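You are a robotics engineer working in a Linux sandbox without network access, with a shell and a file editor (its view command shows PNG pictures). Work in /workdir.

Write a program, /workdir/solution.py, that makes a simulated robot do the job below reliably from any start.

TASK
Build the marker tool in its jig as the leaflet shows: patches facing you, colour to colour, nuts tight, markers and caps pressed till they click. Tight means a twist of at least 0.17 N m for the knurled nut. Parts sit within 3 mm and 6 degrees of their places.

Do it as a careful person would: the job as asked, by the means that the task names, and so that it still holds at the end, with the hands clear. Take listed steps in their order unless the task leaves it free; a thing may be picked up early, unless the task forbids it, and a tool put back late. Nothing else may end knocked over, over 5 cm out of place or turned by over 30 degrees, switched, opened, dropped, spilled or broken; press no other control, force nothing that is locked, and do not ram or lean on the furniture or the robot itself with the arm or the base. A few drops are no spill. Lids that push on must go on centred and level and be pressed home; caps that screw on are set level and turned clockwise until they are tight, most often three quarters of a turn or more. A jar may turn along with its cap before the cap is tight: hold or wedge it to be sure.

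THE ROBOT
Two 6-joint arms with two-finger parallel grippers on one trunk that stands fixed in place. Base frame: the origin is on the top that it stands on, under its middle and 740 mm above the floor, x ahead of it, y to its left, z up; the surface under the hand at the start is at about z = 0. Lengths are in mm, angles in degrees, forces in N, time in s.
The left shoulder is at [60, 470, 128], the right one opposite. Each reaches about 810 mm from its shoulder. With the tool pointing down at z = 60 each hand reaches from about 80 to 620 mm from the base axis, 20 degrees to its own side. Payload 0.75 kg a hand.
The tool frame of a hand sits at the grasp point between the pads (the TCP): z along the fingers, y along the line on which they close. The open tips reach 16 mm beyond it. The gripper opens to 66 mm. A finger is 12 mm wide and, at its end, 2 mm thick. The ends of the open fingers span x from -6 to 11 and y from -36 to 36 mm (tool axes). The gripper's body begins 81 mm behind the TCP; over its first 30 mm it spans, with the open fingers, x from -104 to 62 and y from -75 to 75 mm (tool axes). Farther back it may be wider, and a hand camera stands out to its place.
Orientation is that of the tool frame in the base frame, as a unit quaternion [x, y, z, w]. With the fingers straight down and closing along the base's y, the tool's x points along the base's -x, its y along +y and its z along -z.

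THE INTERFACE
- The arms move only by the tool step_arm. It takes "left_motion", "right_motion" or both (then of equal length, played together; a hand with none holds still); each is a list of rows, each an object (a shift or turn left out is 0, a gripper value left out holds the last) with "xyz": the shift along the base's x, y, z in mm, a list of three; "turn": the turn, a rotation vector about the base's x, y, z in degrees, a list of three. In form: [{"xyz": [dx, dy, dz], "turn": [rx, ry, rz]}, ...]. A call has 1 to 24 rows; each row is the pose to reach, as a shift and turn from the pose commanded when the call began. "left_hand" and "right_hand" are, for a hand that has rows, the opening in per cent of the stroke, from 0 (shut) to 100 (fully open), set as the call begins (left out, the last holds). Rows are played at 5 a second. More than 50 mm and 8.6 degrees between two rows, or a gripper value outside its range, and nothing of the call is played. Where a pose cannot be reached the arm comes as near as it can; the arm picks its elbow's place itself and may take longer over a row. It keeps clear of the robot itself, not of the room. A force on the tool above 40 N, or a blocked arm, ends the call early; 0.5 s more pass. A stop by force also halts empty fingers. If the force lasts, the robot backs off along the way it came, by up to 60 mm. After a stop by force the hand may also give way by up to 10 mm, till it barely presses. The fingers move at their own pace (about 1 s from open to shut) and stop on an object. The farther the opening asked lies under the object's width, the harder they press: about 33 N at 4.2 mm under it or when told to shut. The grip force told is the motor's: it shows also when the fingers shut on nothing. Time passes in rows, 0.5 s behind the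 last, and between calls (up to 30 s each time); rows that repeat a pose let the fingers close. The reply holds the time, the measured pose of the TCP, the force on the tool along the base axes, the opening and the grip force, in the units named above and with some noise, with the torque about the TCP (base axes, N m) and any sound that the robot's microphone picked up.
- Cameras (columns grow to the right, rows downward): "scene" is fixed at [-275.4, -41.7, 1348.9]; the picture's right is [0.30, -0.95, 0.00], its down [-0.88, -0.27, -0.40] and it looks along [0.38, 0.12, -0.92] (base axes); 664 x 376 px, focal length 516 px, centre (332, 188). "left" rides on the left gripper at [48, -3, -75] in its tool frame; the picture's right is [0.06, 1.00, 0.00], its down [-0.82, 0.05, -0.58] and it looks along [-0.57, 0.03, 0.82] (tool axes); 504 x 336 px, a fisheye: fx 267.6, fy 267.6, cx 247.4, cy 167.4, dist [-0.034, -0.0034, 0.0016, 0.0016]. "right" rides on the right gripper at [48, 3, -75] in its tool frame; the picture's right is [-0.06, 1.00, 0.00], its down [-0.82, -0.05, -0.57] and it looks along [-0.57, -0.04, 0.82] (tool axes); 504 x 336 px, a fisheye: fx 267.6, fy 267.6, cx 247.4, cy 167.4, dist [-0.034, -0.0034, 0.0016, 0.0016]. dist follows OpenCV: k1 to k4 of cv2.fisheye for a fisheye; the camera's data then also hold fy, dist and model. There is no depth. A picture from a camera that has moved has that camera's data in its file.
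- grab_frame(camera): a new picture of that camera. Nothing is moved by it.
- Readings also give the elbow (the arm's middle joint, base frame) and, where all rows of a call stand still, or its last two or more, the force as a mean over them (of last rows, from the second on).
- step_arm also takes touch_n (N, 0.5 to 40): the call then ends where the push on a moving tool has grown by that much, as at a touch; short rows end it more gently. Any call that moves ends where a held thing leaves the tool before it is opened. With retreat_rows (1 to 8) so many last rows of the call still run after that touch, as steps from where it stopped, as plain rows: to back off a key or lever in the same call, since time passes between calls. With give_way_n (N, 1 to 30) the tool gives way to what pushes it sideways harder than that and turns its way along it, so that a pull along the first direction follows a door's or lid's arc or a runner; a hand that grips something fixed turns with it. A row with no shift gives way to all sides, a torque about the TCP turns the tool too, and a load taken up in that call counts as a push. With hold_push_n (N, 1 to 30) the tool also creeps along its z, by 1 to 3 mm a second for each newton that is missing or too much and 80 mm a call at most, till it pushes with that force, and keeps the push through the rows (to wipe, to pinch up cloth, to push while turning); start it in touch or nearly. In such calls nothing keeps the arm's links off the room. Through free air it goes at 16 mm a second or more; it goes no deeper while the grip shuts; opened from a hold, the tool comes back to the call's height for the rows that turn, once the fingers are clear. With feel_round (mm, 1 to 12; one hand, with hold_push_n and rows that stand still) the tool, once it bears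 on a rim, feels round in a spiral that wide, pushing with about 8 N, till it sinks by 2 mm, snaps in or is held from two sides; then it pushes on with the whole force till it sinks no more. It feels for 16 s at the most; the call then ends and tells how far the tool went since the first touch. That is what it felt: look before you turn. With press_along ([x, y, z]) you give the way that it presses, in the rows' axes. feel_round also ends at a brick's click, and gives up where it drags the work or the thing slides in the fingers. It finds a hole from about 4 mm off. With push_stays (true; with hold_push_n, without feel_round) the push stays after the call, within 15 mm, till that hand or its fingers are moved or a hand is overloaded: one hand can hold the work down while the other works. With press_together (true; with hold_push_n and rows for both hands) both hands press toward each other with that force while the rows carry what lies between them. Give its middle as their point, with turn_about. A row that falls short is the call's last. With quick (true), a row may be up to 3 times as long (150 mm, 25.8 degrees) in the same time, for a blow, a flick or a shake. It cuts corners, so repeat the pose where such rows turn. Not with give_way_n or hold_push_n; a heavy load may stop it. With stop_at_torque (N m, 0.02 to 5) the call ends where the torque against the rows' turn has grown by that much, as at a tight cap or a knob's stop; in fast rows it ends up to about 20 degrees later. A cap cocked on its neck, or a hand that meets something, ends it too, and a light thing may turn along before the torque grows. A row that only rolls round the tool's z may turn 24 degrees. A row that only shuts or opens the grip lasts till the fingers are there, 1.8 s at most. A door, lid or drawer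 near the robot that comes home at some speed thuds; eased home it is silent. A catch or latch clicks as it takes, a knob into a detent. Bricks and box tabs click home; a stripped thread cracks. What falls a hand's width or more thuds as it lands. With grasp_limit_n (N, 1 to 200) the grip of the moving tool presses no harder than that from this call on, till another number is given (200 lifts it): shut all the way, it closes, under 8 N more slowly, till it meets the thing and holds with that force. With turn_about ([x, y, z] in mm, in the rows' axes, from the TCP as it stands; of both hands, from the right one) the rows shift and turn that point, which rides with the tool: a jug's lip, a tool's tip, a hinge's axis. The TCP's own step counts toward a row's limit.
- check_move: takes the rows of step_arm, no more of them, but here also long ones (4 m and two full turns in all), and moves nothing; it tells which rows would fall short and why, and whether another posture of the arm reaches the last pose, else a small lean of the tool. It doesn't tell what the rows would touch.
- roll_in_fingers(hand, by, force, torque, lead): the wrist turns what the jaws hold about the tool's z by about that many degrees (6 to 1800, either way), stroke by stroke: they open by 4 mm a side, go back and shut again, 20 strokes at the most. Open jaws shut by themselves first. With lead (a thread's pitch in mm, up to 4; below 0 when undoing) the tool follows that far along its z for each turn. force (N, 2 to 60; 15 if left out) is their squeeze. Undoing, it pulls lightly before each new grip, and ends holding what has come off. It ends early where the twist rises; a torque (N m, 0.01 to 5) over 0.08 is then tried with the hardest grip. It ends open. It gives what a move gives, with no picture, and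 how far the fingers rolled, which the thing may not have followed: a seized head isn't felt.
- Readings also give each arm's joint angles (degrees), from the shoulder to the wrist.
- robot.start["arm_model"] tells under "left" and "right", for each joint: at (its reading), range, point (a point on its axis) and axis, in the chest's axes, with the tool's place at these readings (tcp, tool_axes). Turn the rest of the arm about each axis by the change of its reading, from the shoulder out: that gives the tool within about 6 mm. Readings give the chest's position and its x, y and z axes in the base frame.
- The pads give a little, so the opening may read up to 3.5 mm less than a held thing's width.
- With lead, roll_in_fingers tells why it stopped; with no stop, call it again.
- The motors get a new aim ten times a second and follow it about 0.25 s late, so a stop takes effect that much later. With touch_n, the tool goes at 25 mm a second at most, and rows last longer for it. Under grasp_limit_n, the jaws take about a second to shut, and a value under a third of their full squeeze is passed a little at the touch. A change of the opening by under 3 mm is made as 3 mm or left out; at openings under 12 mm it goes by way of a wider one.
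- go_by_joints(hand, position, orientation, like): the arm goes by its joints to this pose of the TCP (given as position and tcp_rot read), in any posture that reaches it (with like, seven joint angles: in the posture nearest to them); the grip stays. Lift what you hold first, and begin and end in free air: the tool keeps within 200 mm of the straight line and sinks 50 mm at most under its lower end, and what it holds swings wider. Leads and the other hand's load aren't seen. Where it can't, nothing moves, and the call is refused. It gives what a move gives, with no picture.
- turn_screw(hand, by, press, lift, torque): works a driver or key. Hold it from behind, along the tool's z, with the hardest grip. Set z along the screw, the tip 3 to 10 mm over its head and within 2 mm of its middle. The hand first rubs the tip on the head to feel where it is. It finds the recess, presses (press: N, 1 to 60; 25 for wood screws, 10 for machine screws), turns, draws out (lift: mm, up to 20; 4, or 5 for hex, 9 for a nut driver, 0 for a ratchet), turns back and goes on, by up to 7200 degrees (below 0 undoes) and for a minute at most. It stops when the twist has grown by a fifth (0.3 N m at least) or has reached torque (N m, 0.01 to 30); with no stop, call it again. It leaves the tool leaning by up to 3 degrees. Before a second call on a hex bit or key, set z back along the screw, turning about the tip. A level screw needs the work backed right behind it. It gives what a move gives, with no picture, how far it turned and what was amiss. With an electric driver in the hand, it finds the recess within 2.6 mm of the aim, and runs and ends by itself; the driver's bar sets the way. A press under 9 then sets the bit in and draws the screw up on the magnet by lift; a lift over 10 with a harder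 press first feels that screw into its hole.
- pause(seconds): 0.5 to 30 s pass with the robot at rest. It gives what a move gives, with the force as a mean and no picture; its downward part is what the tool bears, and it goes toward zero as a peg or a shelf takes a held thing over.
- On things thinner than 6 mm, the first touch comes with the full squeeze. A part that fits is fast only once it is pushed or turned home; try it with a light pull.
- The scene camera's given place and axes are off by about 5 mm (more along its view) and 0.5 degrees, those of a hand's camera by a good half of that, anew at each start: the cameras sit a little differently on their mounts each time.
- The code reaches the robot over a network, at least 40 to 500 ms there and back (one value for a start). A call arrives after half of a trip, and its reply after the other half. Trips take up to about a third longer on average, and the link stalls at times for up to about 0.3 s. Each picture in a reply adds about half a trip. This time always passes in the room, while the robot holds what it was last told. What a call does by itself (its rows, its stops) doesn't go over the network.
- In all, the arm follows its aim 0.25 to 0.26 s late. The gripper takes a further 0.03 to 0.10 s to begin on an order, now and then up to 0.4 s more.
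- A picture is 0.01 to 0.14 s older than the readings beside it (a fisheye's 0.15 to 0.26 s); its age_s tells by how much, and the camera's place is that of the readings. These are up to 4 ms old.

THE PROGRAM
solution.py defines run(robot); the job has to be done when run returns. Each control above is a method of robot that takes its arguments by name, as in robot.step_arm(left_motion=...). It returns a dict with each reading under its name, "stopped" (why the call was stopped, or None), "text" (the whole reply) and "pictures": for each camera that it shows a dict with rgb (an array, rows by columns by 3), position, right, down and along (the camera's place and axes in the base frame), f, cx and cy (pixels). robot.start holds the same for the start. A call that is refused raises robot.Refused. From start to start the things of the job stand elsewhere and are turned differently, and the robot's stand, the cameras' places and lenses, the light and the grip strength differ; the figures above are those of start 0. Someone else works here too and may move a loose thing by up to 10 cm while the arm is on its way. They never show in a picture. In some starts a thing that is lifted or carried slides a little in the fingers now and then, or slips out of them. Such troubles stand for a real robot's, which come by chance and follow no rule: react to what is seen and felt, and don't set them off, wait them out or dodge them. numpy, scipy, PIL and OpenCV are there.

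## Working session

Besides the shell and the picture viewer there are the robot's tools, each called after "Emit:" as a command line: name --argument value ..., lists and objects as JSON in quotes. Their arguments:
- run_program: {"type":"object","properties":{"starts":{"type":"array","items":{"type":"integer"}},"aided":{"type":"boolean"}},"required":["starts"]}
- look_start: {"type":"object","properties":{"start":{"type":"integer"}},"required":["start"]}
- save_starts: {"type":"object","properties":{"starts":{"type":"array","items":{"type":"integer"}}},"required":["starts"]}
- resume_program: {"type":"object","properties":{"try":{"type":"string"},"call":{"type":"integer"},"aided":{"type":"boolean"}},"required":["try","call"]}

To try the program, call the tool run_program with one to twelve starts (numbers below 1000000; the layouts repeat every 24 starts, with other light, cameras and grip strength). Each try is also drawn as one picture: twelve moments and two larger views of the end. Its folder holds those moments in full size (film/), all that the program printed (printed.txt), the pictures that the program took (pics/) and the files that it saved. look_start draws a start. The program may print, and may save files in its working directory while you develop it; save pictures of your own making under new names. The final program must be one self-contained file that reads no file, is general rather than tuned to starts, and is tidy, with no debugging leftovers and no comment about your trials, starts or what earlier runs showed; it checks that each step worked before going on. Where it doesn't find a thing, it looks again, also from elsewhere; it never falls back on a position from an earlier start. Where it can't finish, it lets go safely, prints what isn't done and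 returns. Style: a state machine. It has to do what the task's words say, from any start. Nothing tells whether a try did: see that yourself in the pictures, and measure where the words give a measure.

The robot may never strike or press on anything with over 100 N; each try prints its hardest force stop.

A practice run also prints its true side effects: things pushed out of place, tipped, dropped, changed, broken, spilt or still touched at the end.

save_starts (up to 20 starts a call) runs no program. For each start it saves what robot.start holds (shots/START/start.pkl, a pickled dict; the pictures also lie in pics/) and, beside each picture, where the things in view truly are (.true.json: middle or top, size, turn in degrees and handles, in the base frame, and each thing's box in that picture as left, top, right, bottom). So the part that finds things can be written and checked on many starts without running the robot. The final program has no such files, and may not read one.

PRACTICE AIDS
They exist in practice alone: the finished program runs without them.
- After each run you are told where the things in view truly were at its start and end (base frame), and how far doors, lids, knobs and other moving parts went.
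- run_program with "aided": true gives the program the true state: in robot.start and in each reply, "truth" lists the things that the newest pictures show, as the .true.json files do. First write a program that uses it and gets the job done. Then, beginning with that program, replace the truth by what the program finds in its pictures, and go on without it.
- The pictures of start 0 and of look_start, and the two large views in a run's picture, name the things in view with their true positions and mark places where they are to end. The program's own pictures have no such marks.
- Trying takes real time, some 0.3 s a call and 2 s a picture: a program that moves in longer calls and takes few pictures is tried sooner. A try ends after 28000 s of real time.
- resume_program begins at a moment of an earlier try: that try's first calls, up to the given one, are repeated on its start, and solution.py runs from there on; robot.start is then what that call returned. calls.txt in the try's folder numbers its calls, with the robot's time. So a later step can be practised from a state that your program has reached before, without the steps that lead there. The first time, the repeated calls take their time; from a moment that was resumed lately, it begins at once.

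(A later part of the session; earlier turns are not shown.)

```bash
cd /workdir; cat src/a_core.py src/b_arm.py
```

```text
import itertools
import math

import cv2
import numpy as np
from scipy.optimize import minimize
from scipy.spatial.transform import Rotation

cv2.setNumThreads(1)

# ------------------------------------------------------------------ geometry
# Lengths are in mm and angles in degrees; a pose is a 4 x 4 matrix.

EX, EY, EZ = np.eye(3)


class Trouble(Exception):
    """A step did not work out and may be tried again."""


def unit(v):
    v = np.asarray(v, float)
    return v / (np.linalg.norm(v, axis=-1, keepdims=True) + 1e-12)


def norm(v):
    return float(np.linalg.norm(v))


def wrap(angle, period=360.0):
    return (angle + period / 2) % period - period / 2


def heading(angle):
    return np.array([math.cos(math.radians(angle)), math.sin(math.radians(angle)), 0.0])


def azimuth(v):
    return math.degrees(math.atan2(v[1], v[0]))


def angle_between(a, b):
    return math.degrees(math.atan2(norm(np.cross(a, b)), float(np.dot(a, b))))


def turn(vector):
    """Rotation matrix of a rotation vector."""
    return cv2.Rodrigues(np.radians(np.asarray(vector, float)))[0]


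def turn_of(R):
    """Rotation vector of a rotation matrix."""
    return Rotation.from_matrix(R).as_rotvec(degrees=True)


def turn_onto(a, b):
    """The least rotation that takes direction a to direction b."""
    axis = np.cross(a, b)
    if norm(axis) < 1e-9:
        axis = np.cross(a, EX if abs(a[0]) < 0.9 else EY)
    return turn(unit(axis) * angle_between(a, b))


def pose(p=(0, 0, 0), R=None):
    T = np.eye(4)
    T[:3, 3] = p
    if R is not None:
        T[:3, :3] = R
    return T


def flat_pose(x, y, z=0.0, yaw=0.0):
    return pose((x, y, z), turn(EZ * yaw))


def inverse(T):
    return pose(-T[:3, :3].T @ T[:3, 3], T[:3, :3].T)


def place(T, points):
    return np.asarray(points, float) @ T[:3, :3].T + T[:3, 3]


def shifted(T, shift):
    return pose(T[:3, 3] + shift, T[:3, :3])


def twisted(T, twist, about=None):
    """T shifted by twist[:3] and turned by twist[3:] about a point."""
    about = T[:3, 3] if about is None else about
    R = turn(twist[3:])
    return pose(about + R @ (T[:3, 3] - about) + twist[:3], R @ T[:3, :3])


def twist_between(A, B):
    return np.r_[B[:3, 3] - A[:3, 3], turn_of(B[:3, :3] @ A[:3, :3].T)]


def yaw_of(T):
    return azimuth(T[:3, 0])


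def tool_turn(look, lean=0.0, toward=None):
    """Fingers down with the camera looking along a heading, then leant toward a heading."""
    toward = look if toward is None else toward
    down = np.c_[-heading(look), heading(look + 90), -EZ]
    return turn(-lean * heading(toward + 90)) @ down


# ---------------------------------------------------------------- kinematics

UPPER_ARM = np.array([60.0, 0.0, 300.0])
FOREARM, HAND = 300.0, 200.0
TOOL_AXES = np.array([[0, 0, 1.0], [0, 1, 0], [-1, 0, 0]])
JOINT_RANGE = np.array([[-175, 175], [-104, 70], [18, 178], [-175, 175], [-105, 126], [-175, 175.0]])


def about(axis, angle):
    c, s = math.cos(math.radians(angle)), math.sin(math.radians(angle))
    if axis == 0:
        return np.array([[1, 0, 0], [0, c, -s], [0, s, c]])
    if axis == 1:
        return np.array([[c, 0, s], [0, 1, 0], [-s, 0, c]])
    return np.array([[c, -s, 0], [s, c, 0], [0, 0, 1]])


class Linkage:
    """An arm's nominal kinematics, and the corrections that make them true.

    The corrections are six joint offsets, a shift and a turn of the camera on
    its mount (tool axes) and a shift of the arm's base.
    """

    def __init__(self, side):
        self.sign = -1.0 if side == "left" else 1.0
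        self.shoulder = np.array([60.0, -470.0 * self.sign, 127.8])
        along = np.array([0, 0, 1.0]) @ about(1, 35.0)
        self.mount = pose((48.0, 3.0 * self.sign, -75.0),
                          about(2, 3.5 * self.sign) @ np.c_[EY, np.cross(along, EY), along])
        self.fix = np.zeros(15)

    def chain(self, q):
        """The tool's pose, and a point on each joint's axis with its direction."""
        g = self.sign
        R1 = about(2, g * q[0])
        R2 = R1 @ about(1, q[1])
        R3 = R2 @ about(1, q[2] - 90)
        R4 = R3 @ about(0, g * q[3])
        R5 = R4 @ about(1, q[4])
        R6 = R5 @ about(0, g * q[5])
        elbow = self.shoulder + R2 @ UPPER_ARM
        wrist = elbow + R3[:, 0] * FOREARM
        points = np.array([self.shoulder, self.shoulder, elbow, wrist, wrist, wrist])
        axes = np.array([g * EZ, R1[:, 1], R1[:, 1], g * R3[:, 0], R4[:, 1], g * R5[:, 0]])
        return pose(wrist + R6[:, 0] * HAND, R6 @ TOOL_AXES), points, axes

    def nominal(self, q):
        return self.chain(q)[0]

    def jacobian(self, q, point):
        """Shift of a point and turn of the tool for a degree of each joint."""
        _, points, axes = self.chain(q)
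        return np.vstack([np.radians(np.cross(axes, point - points)).T, axes.T])

    def refine(self, q, T):
        """The joint angles next to q that give the nominal pose T."""
        for _ in range(2):
            now = self.nominal(q)
            J = self.jacobian(q, now[:3, 3])
            q = q + np.linalg.solve(J.T @ J + 1e-3 * np.eye(6), J.T @ twist_between(now, T))
        return q

    def tool(self, q):
        return shifted(self.nominal(q + self.fix[:6]), self.fix[12:])

    def true_mount(self):
        return twisted(self.mount, self.fix[6:12])

    def camera(self, q):
        return self.tool(q) @ self.true_mount()

    def camera_jacobian(self, q):
        """Twist of the camera about its own place for each correction."""
        tool = self.tool(q)
        J = np.zeros((6, 15))
        J[:, :6] = self.jacobian(q + self.fix[:6], (tool @ self.true_mount())[:3, 3] - self.fix[12:])
        J[:3, 6:9] = J[3:, 9:12] = tool[:3, :3]
        J[:3, 12:] = np.eye(3)
        return J

    def solutions(self, T, margin=3.0):
        """All joint readings within range at which the tool truly has the pose T."""
        g, upper = self.sign, norm(UPPER_ARM)
        w = T[:3, 3] - self.fix[12:] - T[:3, 2] * HAND - self.shoulder
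        d, flat = norm(w), math.hypot(w[0], w[1])
        if not 40 < d < upper + FOREARM - 0.5:
            return []
        crook = math.degrees(math.atan2(UPPER_ARM[0], UPPER_ARM[2]))
        rise = math.atan2(w[2], flat) + math.acos((upper ** 2 + d * d - FOREARM ** 2) / (2 * upper * d))
        q2 = 90 - math.degrees(rise) - crook
        q3 = 180 + crook - math.degrees(math.acos((upper ** 2 + FOREARM ** 2 - d * d) / (2 * upper * FOREARM)))
        M = (about(2, azimuth(w)) @ about(1, q2 + q3 - 90)).T @ T[:3, :3] @ TOOL_AXES.T
        q5 = math.degrees(math.acos(min(1.0, max(-1.0, M[0, 0]))))
        q4, q6 = azimuth((-M[2, 0], M[1, 0])), azimuth((M[0, 2], M[0, 1]))
        found = []
        for a, b, c in ((q4, q5, q6), (q4 + 180, -q5, q6 + 180)):
            q = np.array([g * azimuth(w), q2, q3, wrap(g * a), b, wrap(g * c)]) - self.fix[:6]
            if np.all(q > JOINT_RANGE[:, 0] + margin) and np.all(q < JOINT_RANGE[:, 1] - margin):
                found.append(q)
        return found

    def solve(self, T, near, margin=1.0):
        found = self.solutions(T, margin)
        return min(found, key=lambda q: norm(q - near)) if found else None


# -------------------------------------------------------------------- motion

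# How far each joint trails its aim: an offset, its sag for 100 mm of its load's lever, its friction, and
# the friction's growth with that lever. The values are refined as the arm moves.
LAG = np.array([[0, 0, 0.17, 0], [0.1, -0.36, 0.22, 0.21], [0.1, -0.18, 0.2, 0.09],
                [0, 0, 0.12, 0], [-0.05, -0.15, 0.22, 0], [0, 0, 0.2, 0]])
LAG_SPREAD = np.array([[0.1, 0, 0.08, 0], [0.15, 0.15, 0.1, 0.08], [0.15, 0.07, 0.1, 0.04],
                       [0.1, 0.2, 0.07, 0], [0.1, 0.2, 0.08, 0.1], [0.1, 0, 0.08, 0]])
GIVE = np.array([0.3, 0.3, 0.13, 0.3, 0.15, 3.5])  # degrees for each N m
BEARING = 13.0  # N upward, more than the joints' friction feigns


class Arm(Linkage):
    """Moves one arm in true coordinates, making up for its joints' friction."""

    def __init__(self, cell, side):
        super().__init__(side)
        self.cell, self.side = cell, side
        self.lag_model, self.lag_doubt = LAG.copy(), np.array([np.diag(spread ** 2) for spread in LAG_SPREAD])
        self.way = np.zeros(6)
        self.reading_bias, self.cast = [], np.zeros(2, np.float32)
        self.q = self.width = self.force = self.torque = self.read = None
        self.take(cell.robot.start)
        self.aim = self.aim_q = self.astray = None
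        self.forget_aim()
        self.opening, self.load, self.hold = 100.0, None, None

    def take(self, reply):
        get = lambda name: reply[f"{self.side}_{name}"]
        self.read = pose(get("position"), Rotation.from_quat(get("tcp_rot")).as_matrix())
        self.q = self.refine(np.delete(np.array(get("joint angles"), float), 2), self.read)
        self.width = get("width")
        self.force = np.array(reply.get(f"{self.side}_mean force", get("force")))
        self.torque = np.array(get("ft_torque"))

    @property
    def T(self):
        return self.tool(self.q)

    def forget_aim(self):
        """After a stop or a push the robot aims somewhere near the pose that it measures."""
        self.aim, self.aim_q, self.astray = self.read, self.q.copy(), True

    def renew_aim(self):
        """Gives the robot a known aim again, where the arm stands in free air."""
        q = self.q + self.lag(self.q, 0)
        T = self.nominal(q)
        try:
            reply = self.cell.call("go_by_joints", hand=self.side, position=T[:3, 3].tolist(),
                                   orientation=Rotation.from_matrix(T[:3, :3]).as_quat().tolist(),
                                   like=np.insert(q, 2, 0).tolist())
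        except self.cell.robot.Refused:
            return
        if reply["stopped"]:
            self.forget_aim()
        else:
            self.aim, self.aim_q, self.astray = T, q, False

    def rows(self, poses):
        twists = [twist_between(self.aim, T) for T in poses]
        return [{"xyz": t[:3].tolist(), "turn": t[3:].tolist()} for t in twists]

    def play(self, aims, width=None, **options):
        """Commands joint aims as they are, row by row. Returns the last reply."""
        if width is not None:
            self.opening = float(np.clip(width / 0.66, 0, 100))
            options[f"{self.side}_hand"] = self.opening
        reply = None
        for first in range(0, len(aims), 24):
            part = aims[first:first + 24]
            poses = [self.nominal(q) for q in part]
            reply = self.cell.call("step_arm", **{f"{self.side}_motion": self.rows(poses)}, **options)
            if reply["stopped"] or "out of reach" in reply["text"]:
                self.forget_aim()
                reply["stopped"] = reply["stopped"] or "out of reach"
                break
            self.aim, self.aim_q = poses[-1], part[-1]
        if "hold_push_n" in options:
            self.forget_aim()
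        return reply

    def subdivide(self, aims, speed):
        """Joint aims with rows put in so that no step is longer than speed allows."""
        out, last = [], self.aim_q
        for q in aims:
            fine = [self.nominal(last + (q - last) * t) for t in np.linspace(0, 1, 5)]
            steps = [twist_between(a, b) for a, b in zip(fine, fine[1:])]
            need = 4 * max(max(norm(s[:3]) / speed, norm(s[3:]) / 7.6) for s in steps)
            count = max(1, math.ceil(max(need, np.abs(q - last).max() / 12)))
            out += [last + (q - last) * (i + 1) / count for i in range(count)]
            last = q
        return out

    def lag_terms(self, q, way):
        T, points, axes = self.chain(q)
        masses = ((points[2], 0.2 * (np.arange(6) < 2)), (points[3], 0.2), (points[3] + 100 * T[:3, 2], 0.6))
        lever = sum(share * (np.cross(EZ, at - points) * axes).sum(1) for at, share in masses) / 100
        return np.c_[np.ones(6), lever, way * np.ones(6), way * np.abs(lever)]

    def lag(self, q, way):
        """How far the aims lie from joints that turn up (1) or down (-1), or rest free of friction (0)."""
        return (self.lag_terms(q, way) * self.lag_model).sum(1)

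    def lead(self, path):
        """The aims that bring the joints along a path in spite of their friction."""
        aims, last, lead = [], self.q, self.aim_q - self.q
        for q in path:
            moving = np.abs(q - last) > 0.04
            self.way = np.where(moving, np.sign(q - last), self.way)
            lead = np.where(moving, self.lag(q, self.way), lead)
            last = np.where(moving, q, last)
            aims.append(last + lead)
        return aims

    def follow(self, path, speed=42.0, rest=1, free=True, width=None, **options):
        """Goes through joint readings. In free air it learns how far the joints trail."""
        before = self.q if len(path) < 2 else path[-2]
        aims = self.subdivide(self.lead(path), speed)
        reply = self.play(aims + aims[-1:] * rest, width, **options)
        if reply["stopped"]:
            if free:
                raise Trouble(f"the {self.side} arm was stopped: {reply['stopped']}")
            return reply
        if free and rest and norm(self.miss(self.tool(path[-1]))) > 30:
            self.forget_aim()
            raise Trouble(f"the {self.side} arm did not get where it was sent")
        if free and self.astray:
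            self.renew_aim()
        elif free and rest:
            self.learn(np.abs(path[-1] - before) > 0.08)
        return reply

    def learn(self, driven):
        """Takes note of how far the joints that were driven now trail."""
        terms, surprise = self.lag_terms(self.q, self.way), self.aim_q - self.q - self.lag(self.q, self.way)
        for j in np.flatnonzero(driven):
            doubt = self.lag_doubt[j]
            doubt[0, 0] += 0.04 ** 2 + 0.1 * min(max(abs(surprise[j]) - 0.3, 0), 0.5) ** 2
            gain = doubt @ terms[j] / (terms[j] @ doubt @ terms[j] + 0.15 ** 2)
            self.lag_model[j] += gain * np.clip(surprise[j], -0.8, 0.8)
            doubt -= np.outer(gain, terms[j] @ doubt)

    def line(self, T, start=None, step=20.0):
        """Joint readings along the straight line to T, or None where there are none."""
        q = self.q if start is None else start
        first = self.tool(q)
        twist = twist_between(first, T)
        count = max(1, math.ceil(max(norm(twist[:3]) / step, norm(twist[3:]) / 6)))
        path = []
        for i in range(count):
            new = self.solve(twisted(first, twist * (i + 1) / count), q)
            if new is None or np.abs(new - q).max() > 45:
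                return None
            path.append(new)
            q = new
        return path

    def move(self, T, speed=30.0, **options):
        path = self.line(T, step=0.8 * speed)
        if path is None:
            raise Trouble(f"the {self.side} arm has no straight way")
        return self.follow(path, speed + 14, **options)

    def miss(self, T, point=(0, 0, 0)):
        """How far a point of the tool is from where it would be with the tool at T."""
        return place(T, point) - place(self.T, point)

    def settle(self, T, point=(0, 0, 0), side=0.5, height=1.0, tries=6):
        """Corrects the pose until the tool's point is within the given bounds, or rises off what it bears on."""
        for _ in range(tries):
            if self.force[2] > BEARING:
                T = shifted(T, (height + 0.3 - self.miss(T, point)[2]) * EZ)
            miss = self.miss(T, point)
            if norm(miss[:2]) < side and abs(miss[2]) < height and norm(twist_between(self.T, T)[3:]) < 1.0:
                return True
            self.move(T)
        return False

    def bend(self, force, point):
        """How far the joints' aims have to lie beyond a touch for the tool to press with a force at a point."""
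        return GIVE * (np.degrees(self.jacobian(self.q, point)[:3]).T @ force) / 1000

    def grip(self, width, rows=1, **options):
        """Works the fingers with the joints aimed at the middle of their friction, where they don't creep."""
        return self.play([self.q + self.lag(self.q, 0)] * rows, width, **options)
```

```bash
cd /workdir; cat src/c_view.py src/d_shapes.py src/e_fit.py src/f_parts.py
```

```text
# ------------------------------------------------------------------ pictures

class View:
    """A picture of a hand's fisheye camera, with the camera's true pose."""

    def __init__(self, arm, picture):
        self.arm, self.width, self.rgb = arm, arm.width, picture["rgb"]
        self.f, self.centre = picture["f"], np.array([picture["cx"], picture["cy"]])
        self.dist = np.asarray(picture["dist"], float)
        u, _, vt = np.linalg.svd(np.c_[picture["right"], picture["down"], picture["along"]])
        self.told = pose(picture["position"], u @ vt) @ inverse(arm.mount)
        self.near = arm.q.copy()
        arm.reading_bias.append(place(inverse(arm.read), self.told[:3, 3]))
        self.q = self.T = self.tool = None
        self.cache = {}
        self.locate()

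    def locate(self):
        self.q = self.arm.refine(self.near, self.told @ pose(-np.median(self.arm.reading_bias, axis=0)))
        self.set_pose(self.arm.camera(self.q))

    def set_pose(self, T):
        self.T, self.tool = T, T @ inverse(self.arm.true_mount())

    @property
    def eye(self):
        return self.T[:3, 3]

    def stretch(self, theta):
        t2, k = theta * theta, self.dist
        return 1 + t2 * (k[0] + t2 * (k[1] + t2 * (k[2] + t2 * k[3])))

    def pixels(self, local):
        """Where points given in the camera's axes show."""
        r = np.hypot(local[..., 0], local[..., 1]) + 1e-9
        theta = np.minimum(np.arctan2(r, local[..., 2]), 1.6)
        return self.centre + local[..., :2] * (self.f * theta * self.stretch(theta) / r)[..., None]

    def project(self, points):
        return self.pixels((np.asarray(points, float) - self.eye) @ self.T[:3, :3])

    def local_rays(self, uv):
        xy = (np.asarray(uv, float) - self.centre) / self.f
        r = np.hypot(xy[..., 0], xy[..., 1]) + 1e-12
        theta = r
        for _ in range(5):
            theta = r / self.stretch(theta)
        return np.concatenate([xy * (np.sin(theta) / r)[..., None], np.cos(theta)[..., None]], -1)

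    def rays(self, uv):
        return self.local_rays(uv) @ self.T[:3, :3].T

    def on_level(self, uv, z):
        rays = self.rays(uv)
        return self.eye + rays * ((z - self.eye[2]) / np.minimum(rays[..., 2], -1e-3))[..., None]

    def lens_mask(self):
        v, u = np.indices(self.rgb.shape[:2])
        return np.hypot(u - self.centre[0], v - self.centre[1]) < 1.03 * self.f


def sample(image, uv, interpolation=cv2.INTER_LINEAR):
    """An image's values at any array of pixel places; zero outside it."""
    flat = np.asarray(uv, np.float32).reshape(-1, 2)
    count = len(flat)
    flat = np.concatenate([flat, np.zeros((1024 - count % 1024, 2), np.float32)]).reshape(-1, 1024, 2)
    values = cv2.remap(image, flat, None, interpolation)
    return values.reshape((-1,) + image.shape[2:])[:count].reshape(np.shape(uv)[:-1] + image.shape[2:])


# --------------------------------------------------------------- calibration

FIX_SPREAD = np.array([1.0, 0.6, 0.8, 2, 2, 2.5, 3, 3, 3, 0.3, 0.3, 0.1, 4, 4, 3])
VIEW_SPREAD = np.array([0.35, 0.35, 0.35, 0.08, 0.08, 0.08])


def find_features(views):
    """Each view's SIFT features, leaving out the fingers, which are dark in all views."""
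    sift, found = cv2.SIFT_create(nfeatures=1100, contrastThreshold=0.01), []
    for view in views:
        same = np.array([v.rgb.max(2) for v in views if v.arm is view.arm])
        light = np.percentile(same, 80, axis=0)
        mask = cv2.erode((light > 0.5 * np.percentile(light, 80)).astype(np.uint8), np.ones((9, 9)))
        keys, marks = sift.detectAndCompute(cv2.cvtColor(view.rgb, cv2.COLOR_RGB2GRAY), mask)
        found.append((np.array([k.pt for k in keys]) - 0.25, np.sqrt(marks / marks.sum(1, keepdims=True))))
    return found


def match_pair(a, b, features_a, features_b, slack):
    """Pairs of features that look alike and whose rays meet, within slack radians, over the bench."""
    rays_a, rays_b, base = a.rays(features_a[0]), b.rays(features_b[0]), b.eye - a.eye
    alike = features_a[1] @ features_b[1].T
    if slack < 0.02:
        alike = np.where(np.abs(unit(np.cross(base, rays_a)) @ rays_b.T) < 2 * slack, alike, 0.0)
    i, j = np.arange(len(alike)), alike.argmax(1)
    second, best = np.sqrt(np.maximum(2 - 2 * np.partition(alike, -2, axis=1)[:, -2:], 0)).T
    keep = (best < 0.8 * second) & (best < 0.45) & (alike.argmax(0)[j] == i)
    i, j = i[keep], j[keep]
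    normal = np.cross(rays_a[i], rays_b[j])
    sine = np.linalg.norm(normal, axis=1) + 1e-9
    far_a, far_b = ((np.cross(base, r) * normal).sum(1) / sine ** 2 for r in (rays_b[j], rays_a[i]))
    height = a.eye[2] + far_a * rays_a[i, 2]
    keep = ((np.minimum(far_a, far_b) > 100) & (far_a < 900) & (np.abs(height - 120) < 160 + 600 * slack)
            & (np.abs(normal @ base) / sine < slack * np.maximum(far_a, far_b)))
    return i[keep], j[keep]


def link_tracks(views, features, slack):
    """Rows of (view, track, u, v) for the features that several views share."""
    parent = {}

    def root(key):
        while parent.setdefault(key, key) != key:
            key = parent[key]
        return key

    for m, n in itertools.combinations(range(len(views)), 2):
        for i, j in zip(*match_pair(views[m], views[n], features[m], features[n], slack)):
            parent[root((m, i))] = root((n, j))
    tracks = {}
    for key in list(parent):
        tracks.setdefault(root(key), []).append(key)
    tracks = [t for t in tracks.values() if len(t) > 2 and len({m for m, _ in t}) == len(t)]
    return np.array([(m, k, *features[m][0][i]) for k, t in enumerate(tracks) for m, i in t])


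def adjust_bundle(arms, views, seen, scales):
    """Fits the arms' corrections to the tracks. Returns the well seen points."""
    which, track, uv = seen[:, 0].astype(int), seen[:, 1].astype(int), seen[:, 2:]
    count, points_count, lens = len(views), track.max() + 1, views[0]
    size = 15 * len(arms) + 6 * count
    spread = np.r_[np.tile(FIX_SPREAD, len(arms)), np.tile(VIEW_SPREAD, count)]
    own, points = np.zeros((count, 6)), None
    for scale in scales:
        poses = np.array([twisted(v.arm.camera(v.q), t) for v, t in zip(views, own)])
        R, eye = poses[which, :3, :3], poses[which, :3, 3]
        if points is None:
            rays = np.einsum("nij,nj->ni", R, lens.local_rays(uv))
            across = np.eye(3) - rays[:, :, None] * rays[:, None]
            A, b = np.zeros((points_count, 3, 3)) + 1e-6 * np.eye(3), np.zeros((points_count, 3))
            np.add.at(A, track, across)
            np.add.at(b, track, np.einsum("nij,nj->ni", across, eye))
            points = np.linalg.solve(A, b[..., None])[..., 0]
        reach = points[track] - eye
        local = np.einsum("nji,nj->ni", R, reach)
        error = lens.pixels(local) - uv
        by_point = np.stack([(lens.pixels(local + 1e-3 * R[:, k]) - uv - error) * 1e3 for k in range(3)], -1)
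        by_view = np.concatenate([-by_point, np.radians(np.cross(by_point, reach[:, None]))], -1)
        weight = 4 / scale ** 2 / (1 + (error ** 2).sum(1) / scale ** 2) ** 2
        weigh = lambda A, B: weight[:, None, None] * (A.transpose(0, 2, 1) @ B)
        U, V = np.zeros((count, 6, 6)), np.zeros((points_count, 3, 3)) + 1e-5 * np.eye(3)
        W = np.zeros((count, points_count, 6, 3))
        pull_view, pull_point = np.zeros((count, 6, 1)), np.zeros((points_count, 3, 1))
        np.add.at(U, which, weigh(by_view, by_view))
        np.add.at(V, track, weigh(by_point, by_point))
        np.add.at(pull_view, which, weigh(by_view, error[..., None]))
        np.add.at(pull_point, track, weigh(by_point, error[..., None]))
        W[which, track] = weigh(by_view, by_point)
        V = np.linalg.inv(V)
        Y = (W @ V).transpose(0, 2, 1, 3).reshape(6 * count, -1)
        W = W.transpose(0, 2, 1, 3).reshape(6 * count, -1)
        S, chain = -Y @ W.T, np.c_[np.zeros((6 * count, size - 6 * count)), np.eye(6 * count)]
        for n, view in enumerate(views):
            rows, first = slice(6 * n, 6 * n + 6), 15 * arms.index(view.arm)
            S[rows, rows] += U[n]
            chain[rows, first:first + 15] = view.arm.camera_jacobian(view.q)
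        now = np.concatenate([arm.fix for arm in arms] + [own.ravel()])
        step = -np.linalg.solve(chain.T @ S @ chain + np.diag(spread ** -2.0),
                                chain.T @ (pull_view.ravel() - Y @ pull_point.ravel()) + now / spread ** 2)
        points -= (V @ (pull_point + (W.T @ (chain @ step)).reshape(-1, 3, 1)))[..., 0]
        for n, arm in enumerate(arms):
            arm.fix += step[15 * n:15 * n + 15]
        own += step[15 * len(arms):].reshape(-1, 6)
    for view, twist in zip(views, own):
        view.set_pose(twisted(view.arm.camera(view.q), twist))
    good = np.hypot(*error.T) < 1.2
    print(len(seen), good.sum(), np.bincount(which[good], minlength=count), np.sqrt((own ** 2).mean(0)).round(2))  # DEV
    return points[np.bincount(track[good], minlength=points_count) > 2]


def calibrate(arms, views):
    """Finds both arms' corrections from views of the bench. Returns points of the scene."""
    for view in views:
        view.locate()
    features = find_features(views)
    adjust_bundle(arms, views, link_tracks(views, features, 0.1), [24] * 2 + [12] * 2 + [6] * 3 + [3] * 3 + [1.5] * 3)
    return adjust_bundle(arms, views, link_tracks(views, features, 0.008), [3] * 2 + [1.5] * 3 + [1.0] * 3)


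# -------------------------------------------------------------------- shapes

EDGE_STEP = 1.0


def stroke(a, b):
    """Points and directions along a straight edge."""
    a, b = np.array(a, float), np.array(b, float)
    count = max(1, round(norm(b - a) / EDGE_STEP))
    return np.c_[a + (b - a) * ((np.arange(count) + 0.5) / count)[:, None], np.tile(unit(b - a), (count, 1))]


def ring(z, r, x=0.0, y=0.0):
    a = np.linspace(0, 2 * np.pi, max(12, round(2 * np.pi * r / EDGE_STEP)), endpoint=False)
    return np.c_[x + r * np.cos(a), y + r * np.sin(a), z + 0 * a, -np.sin(a), np.cos(a), 0 * a]


def outline(*corners):
    return np.vstack([stroke(a, b) for a, b in zip(corners, corners[1:] + corners[:1])])


def box_edges(x0, x1, y0, y1, z0, z1):
    corners = [(x0, y0), (x1, y0), (x1, y1), (x0, y1)]
    return np.vstack([outline(*[(x, y, z) for x, y in corners]) for z in (z0, z1)]
                     + [stroke((x, y, z0), (x, y, z1)) for x, y in corners])


class Shape:
    """Boxes (x0, x1, y0, y1, z0, z1), cylinders (x, y, z0, z1, r) and further edges marked on them.

    A smooth shape shows no edges but the marked ones; a clear one hides nothing.
    """

    def __init__(self, boxes=(), rounds=(), marks=(), smooth=False, clear=False):
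        self.boxes = np.array(boxes, float).reshape(-1, 3, 2)
        self.rounds = np.array(rounds, float).reshape(-1, 5)
        self.clear = clear
        edges = [box_edges(*b) for b in boxes] + [ring(z, r, x, y) for x, y, z0, z1, r in rounds for z in (z0, z1)]
        edges = np.vstack(edges)
        side = unit(np.cross(edges[:, 3:], np.where(np.abs(edges[:, 5:]) > 0.5, EX, EZ)))
        up = np.cross(edges[:, 3:], side)
        inside = sum(self.distance(edges[:, :3] + 0.2 * (a * side + b * up)) < 0 for a in (-1, 1) for b in (-1, 1))
        self.edges = np.vstack([edges[(inside % 2 == 1) & (not smooth)]] + list(marks))
        self.middle = (edges[:, :3].min(0) + edges[:, :3].max(0)) / 2
        self.radius = np.linalg.norm(edges[:, :3] - self.middle, axis=1).max()
        self.hull = edges[inside < 4][::5, :3]
        self.rims = edges[::3, :3]

    def distance(self, points):
        """Signed distance of points from the solid."""
        p, parts = points[..., None, :], []
        if len(self.boxes):
            out = np.maximum(self.boxes[..., 0] - p, p - self.boxes[..., 1])
            parts.append(np.sqrt((np.maximum(out, 0) ** 2).sum(-1)) + np.minimum(out.max(-1), 0))
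        if len(self.rounds):
            x, y, z0, z1, r = self.rounds.T
            a, b = np.hypot(p[..., 0] - x, p[..., 1] - y) - r, np.maximum(z0 - p[..., 2], p[..., 2] - z1)
            parts.append(np.hypot(np.maximum(a, 0), np.maximum(b, 0)) + np.minimum(np.maximum(a, b), 0))
        return np.concatenate(parts, -1).min(-1)

    def hides(self, eye, points, margin=-0.3):
        """Whether the solid, grown by a margin, stands between an eye and each point."""
        hidden = np.zeros(len(points), bool)
        if self.clear:
            return hidden
        d = (points - eye + 1e-7)[:, None]
        if len(self.boxes):
            a, b = (self.boxes[..., 0] - margin - eye) / d, (self.boxes[..., 1] + margin - eye) / d
            first, last = np.minimum(a, b).max(-1), np.maximum(a, b).min(-1)
            hidden |= ((first < last) & (first < 1) & (last > 0)).any(1)
        if len(self.rounds):
            x, y, z0, z1, r = self.rounds.T
            ex, ey, dx, dy, dz = eye[0] - x, eye[1] - y, d[..., 0], d[..., 1], d[..., 2]
            dd = dx * dx + dy * dy
            mid = -(ex * dx + ey * dy) / dd
            half = np.sqrt(np.maximum(mid * mid - (ex * ex + ey * ey - (r + margin) ** 2) / dd, 0))
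            a, b = (z0 - margin - eye[2]) / dz, (z1 + margin - eye[2]) / dz
            first, last = np.maximum(mid - half, np.minimum(a, b)), np.minimum(mid + half, np.maximum(a, b))
            hidden |= ((first < last) & (first < 1) & (last > 0)).any(1)
        return hidden

    def seen_edges(self, eye, stride=1):
        """The edges and the outlines of the cylinders that an eye can see."""
        edges = [self.edges]
        for x, y, z0, z1, r in self.rounds:
            far, toward = math.hypot(eye[0] - x, eye[1] - y), math.atan2(eye[1] - y, eye[0] - x)
            for a in (toward + math.acos(r / far), toward - math.acos(r / far)) if far > 1.5 * r else ():
                edges.append(stroke(*[(x + r * math.cos(a), y + r * math.sin(a), z) for z in (z0, z1)]))
        edges = np.vstack(edges)[::stride]
        return edges[~self.hides(eye, edges[:, :3])]


def turned_shape(*steps, **looks):
    """A part turned about its z axis, from steps (z0, z1, r)."""
    return Shape(rounds=[(0, 0, *step) for step in steps], **looks)


class Thing:
    def __init__(self, kind, shape, T=None, colour=None):
        self.kind, self.shape, self.T, self.colour = kind, shape, T, colour

    def __str__(self):
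        return f"{self.colour} {self.kind}" if self.colour else self.kind

    @property
    def middle(self):
        return place(self.T, self.shape.middle)

    @property
    def axis(self):
        return self.T[:3, 2]

    def distance(self, points):
        return self.shape.distance(place(inverse(self.T), points))

    def hides(self, eye, points, margin=1.0):
        back = inverse(self.T)
        return self.shape.hides(place(back, eye), place(back, points), margin)


# The hand, in the tool's axes. A finger's sections: z, x from, x to, inner face, outer face.
FINGER = np.array([[16, -2.5, 9, 0, 2], [-30, -20, 21, 1.5, 22], [-55, -30, 30, 3, 24], [-80, -22, 22, 3, 24]])
HAND_BALLS = np.array([(x, y, -94, 19) for x in (-18, 12) for y in range(-60, 61, 20)]
                      + [(50, 0, -79, 14), (-86, 0, -108, 29), (-66, 0, -110, 29), (0, 0, -125, 34),
                         (0, -22, -160, 40), (0, 22, -160, 40), (0, 0, -200, 48)], float)


def finger_points(width, heights, across=(0, 0.5, 1)):
    """Points on both fingers' faces."""
    x0, x1, inner, outer = (np.interp(-np.asarray(heights), -FINGER[:, 0], FINGER[:, k]) for k in (1, 2, 3, 4))
    return np.array([np.vstack([np.c_[x0 + t * (x1 - x0), side * (width / 2 + face), heights]
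                                for t in across for face in (inner, outer)]) for side in (-1, 1)])


# ------------------------------------------------------------- fitting edges

def open_mask(view):
    """The pixels that show neither the fingers nor the lens's rim."""
    if "open" not in view.cache:
        mask = view.lens_mask().astype(np.uint8)
        back = inverse(view.arm.true_mount())
        for finger in finger_points(view.width, np.linspace(16, -68, 20), (0, 0.5, 1)):
            uv = view.pixels(place(back, finger))
            for a in range(19):
                cv2.fillConvexPoly(mask, cv2.convexHull(np.vstack([uv[a::20], uv[a + 1::20]]).astype(np.int32)), 0)
        view.cache["open"] = cv2.erode(mask, np.ones((7, 7)), borderType=cv2.BORDER_CONSTANT, borderValue=0)
    return view.cache["open"]


def in_sight(view, points, others=(), margin=1.0):
    """Where points show in a view, and which of them nothing hides."""
    uv = view.project(points)
    seen = sample(open_mask(view), uv, cv2.INTER_NEAREST) > 0
    for other in others:
        if seen.any() and lies_between(other, view.eye, points[seen]):
            seen[seen] = ~other.hides(view.eye, points[seen], margin)
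    return uv, seen


def lies_between(thing, eye, points):
    reach, to = points - eye, thing.middle - eye
    along = np.clip(reach @ to / (reach ** 2).sum(1), 0, 1)
    return ((reach * along[:, None] - to) ** 2).sum(1).min() < (thing.shape.radius + 3) ** 2


def edge_map(view):
    """How strong an edge each pixel has, in units of the grain, as a vector of twice its direction."""
    if "edges" not in view.cache:
        rgb = view.rgb.astype(np.float32)
        grey = rgb.mean(2, keepdims=True)
        image = cv2.GaussianBlur(grey + 1.6 * (rgb - grey), (0, 0), 0.7)
        gx, gy = cv2.Scharr(image, -1, 1, 0), cv2.Scharr(image, -1, 0, 1)
        field = np.dstack([(gx * gx - gy * gy).sum(2), 2 * (gx * gy).sum(2)])
        grain = np.percentile(np.hypot(field[..., 0], field[..., 1])[open_mask(view) > 0], 35)
        view.cache["edges"] = field / np.float32(grain)
    return view.cache["edges"]


def edge_samples(view, shape, T, others=(), spacing=2.5):
    """A shape's visible edge points: where they are, where they show, and the normals there."""
    eye = place(inverse(T), view.eye)
    edges = shape.seen_edges(eye, max(1, int(spacing * norm(eye - shape.middle) / view.f / EDGE_STEP)))
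    points = place(T, edges[:, :3])
    uv, seen = in_sight(view, points, others)
    points, uv = points[seen], uv[seen]
    along = view.project(points + 0.1 * edges[seen, 3:] @ T[:3, :3].T) - uv
    long = np.hypot(*along.T) > 0.03 * view.f / norm(eye - shape.middle)
    return points[long], uv[long], unit(along[long, ::-1] * (1, -1))


def across(field, uv, normals):
    """The strength of the edges at uv that lie across the normals."""
    values = sample(field, uv)
    nx, ny = normals[..., 0], normals[..., 1]
    return values[..., 0] * (nx * nx - ny * ny) + values[..., 1] * 2 * nx * ny


def nearest_edges(view, uv, normals, reach):
    """For each sample, the distance along its normal to the likeliest edge, and how clear that is."""
    steps = np.arange(-math.ceil(2 * reach) - 2, math.ceil(2 * reach) + 3.0)
    places = uv[:, None] + steps[:, None] * normals[:, None]
    along = normals[:, None, ::-1] * (1.0, -1.0)
    strength = np.maximum(sum(across(edge_map(view), places + k * along, normals[:, None]) for k in (-1, 0, 1)) / 3, 0)
    strength = np.sqrt(strength) * sample(open_mask(view), places, cv2.INTER_NEAREST)
    before, here, after = strength[:, :-2], strength[:, 1:-1], strength[:, 2:]
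    peak = (here >= before) & (here > after)
    offset = steps[1:-1] + np.clip(0.5 * (after - before) / np.maximum(2 * here - before - after, 1e-6), -0.5, 0.5)
    clear = peak * here ** 2 / (here ** 2 + 10) * (0.5 + 0.5 * here / (here.max(1, keepdims=True) + 1e-6))
    best = (np.arange(len(uv)), (clear * np.exp(-0.5 * (offset / reach) ** 2)).argmax(1))
    return offset[best], clear[best]


def fit_edges(shape, T, views, spread, others=(), reaches=(4, 3, 2, 1.5, 1, 1), axes=None, about=None):
    """Moves a shape from T until its edges lie on those of the views.

    spread is how far T may be off: shift and turn about the given axes.
    Returns the pose, and the share of its edges that were found.
    """
    axes = np.kron(np.eye(2), np.eye(3) if axes is None else axes)
    about = place(T, shape.middle if about is None else about)
    first, moved, share = T, np.zeros(6), 0.0
    for reach in reaches:
        A, b = np.diag(np.asarray(spread, float) ** -2), -moved / np.square(spread)
        found = count = 0
        for view in views:
            points, uv, normals = edge_samples(view, shape, T, others)
            if len(points) < 4:
                continue
            offset, clear = nearest_edges(view, uv, normals, reach)
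            shift = np.stack([((view.project(points + 0.01 * e) - uv) * normals).sum(1) * 100 for e in np.eye(3)], 1)
            J = np.c_[shift, np.radians(np.cross(points - about - axes[:3, :3] @ moved[:3], shift))] @ axes
            weight = clear / (1 + (offset / reach) ** 2) ** 2
            weight *= 2 / reach / (1 + weight.sum() / 150)
            A += J.T @ (J * weight[:, None])
            b += J.T @ (weight * offset)
            found, count = found + (clear * np.exp(-0.5 * (offset / 0.9) ** 2)).sum(), count + len(points)
        moved += np.linalg.solve(A, b)
        T, share = twisted(first, axes @ moved, about), found / (count + 10)
    return T, share


# --------------------------------------------------------------------- parts

COLOURS = ("orange", "purple", "teal")
ROUND = ("spring", "plunger", "nut", "marker", "cap")
BORES, STUDS = (-30.0, 0.0, 30.0), (-66.0, 66.0)
HOUSING_TOP, PLATE_TOP, SEAT = 80.0, 90.0, 10.0


def jig_shape():
    boxes = [(-109.5, 109.5, -44, 44, 0, 10)]
    for side in (-1, 1):
        span = lambda a, b: sorted((side * a, side * b))
        boxes += [(*span(56, 85), -23.8, 23.8, 10, 74.7), (*span(78.3, 85), -23.8, 23.8, 74.7, 84.5),
                  (*span(56, 78.3), -23.8, -17.4, 74.7, 84.5), (*span(56, 78.3), 17.4, 23.8, 74.7, 84.5)]
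    return Shape(boxes, marks=[ring(10, 4.7, x, y) for x in (-98, 98) for y in (-33, 33)])


def spring_wire():
    turns = np.linspace(0, 7.5, 240)
    z = np.interp(turns, (0, 0.9, 6.6, 7.5), (0.7, 1.9, 28.1, 29.3))
    return np.c_[9.5 * np.cos(2 * np.pi * turns), 9.5 * np.sin(2 * np.pi * turns), z]


def patch(x):
    return outline(*[(x + dx, -17, z) for dx, z in ((-11.4, 51.3), (11.4, 51.3), (11.4, 75.7), (-11.4, 75.7))])


SHAPES = {
    "jig": jig_shape(),
    "marker rack": Shape([(-85, 85, -85, 25, 0, 8.5), (-75, 75, -16, 16, 8.5, 40.5)],
                         [(x, -62, 8.5, 23.5, 4.9) for x in (-52, 0, 52)]),
    "plate rack": Shape([(-90, 90, -90.5, 28.6, 0, 8), (-49, -42, -23, 23, 8, 16), (42, 49, -23, 23, 8, 16)],
                        [(x, -62.6, 8, 20.3, 6.4) for x in (-55, 0, 55)]),
    "housing": Shape([(-78, 78, -17, 17, 64.7, 80), (-46.5, 46.5, -17, 17, 8.3, 64.7)],
                     [(0, 0, 0, 3, 30)] + [(x, 0, 80, 98, 2.3) for x in STUDS],
                     [ring(80, 11.25, x) for x in BORES] + [patch(x) for x in BORES]),
    "plate": Shape([(-78, 78, -17, 17, 0, 10)], (),
                   [ring(10, 10.2, x) for x in BORES] + [ring(10, 3.5, x) for x in STUDS]),
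    "spring": turned_shape((0, 30, 10.2), clear=True),
    "plunger": turned_shape((2, 34.5, 10.95), (34.5, 50, 9), marks=[ring(50, 6.1)]),
    "nut": turned_shape((4, 15, 11.9), (15, 16, 11.05), marks=[ring(16, 3.0)]),
    "marker": turned_shape((3, 84.5, 5.7), (84.5, 86.3, 7), (86.3, 107.6, 5), (107.6, 117, 2.85), (117, 121, 1.7)),
    "cap": turned_shape((0, 47, 7.4), (47, 49.1, 6.6), marks=[ring(0, 7.35), ring(0, 5.9), ring(49.1, 6.6)], smooth=True),
}
```

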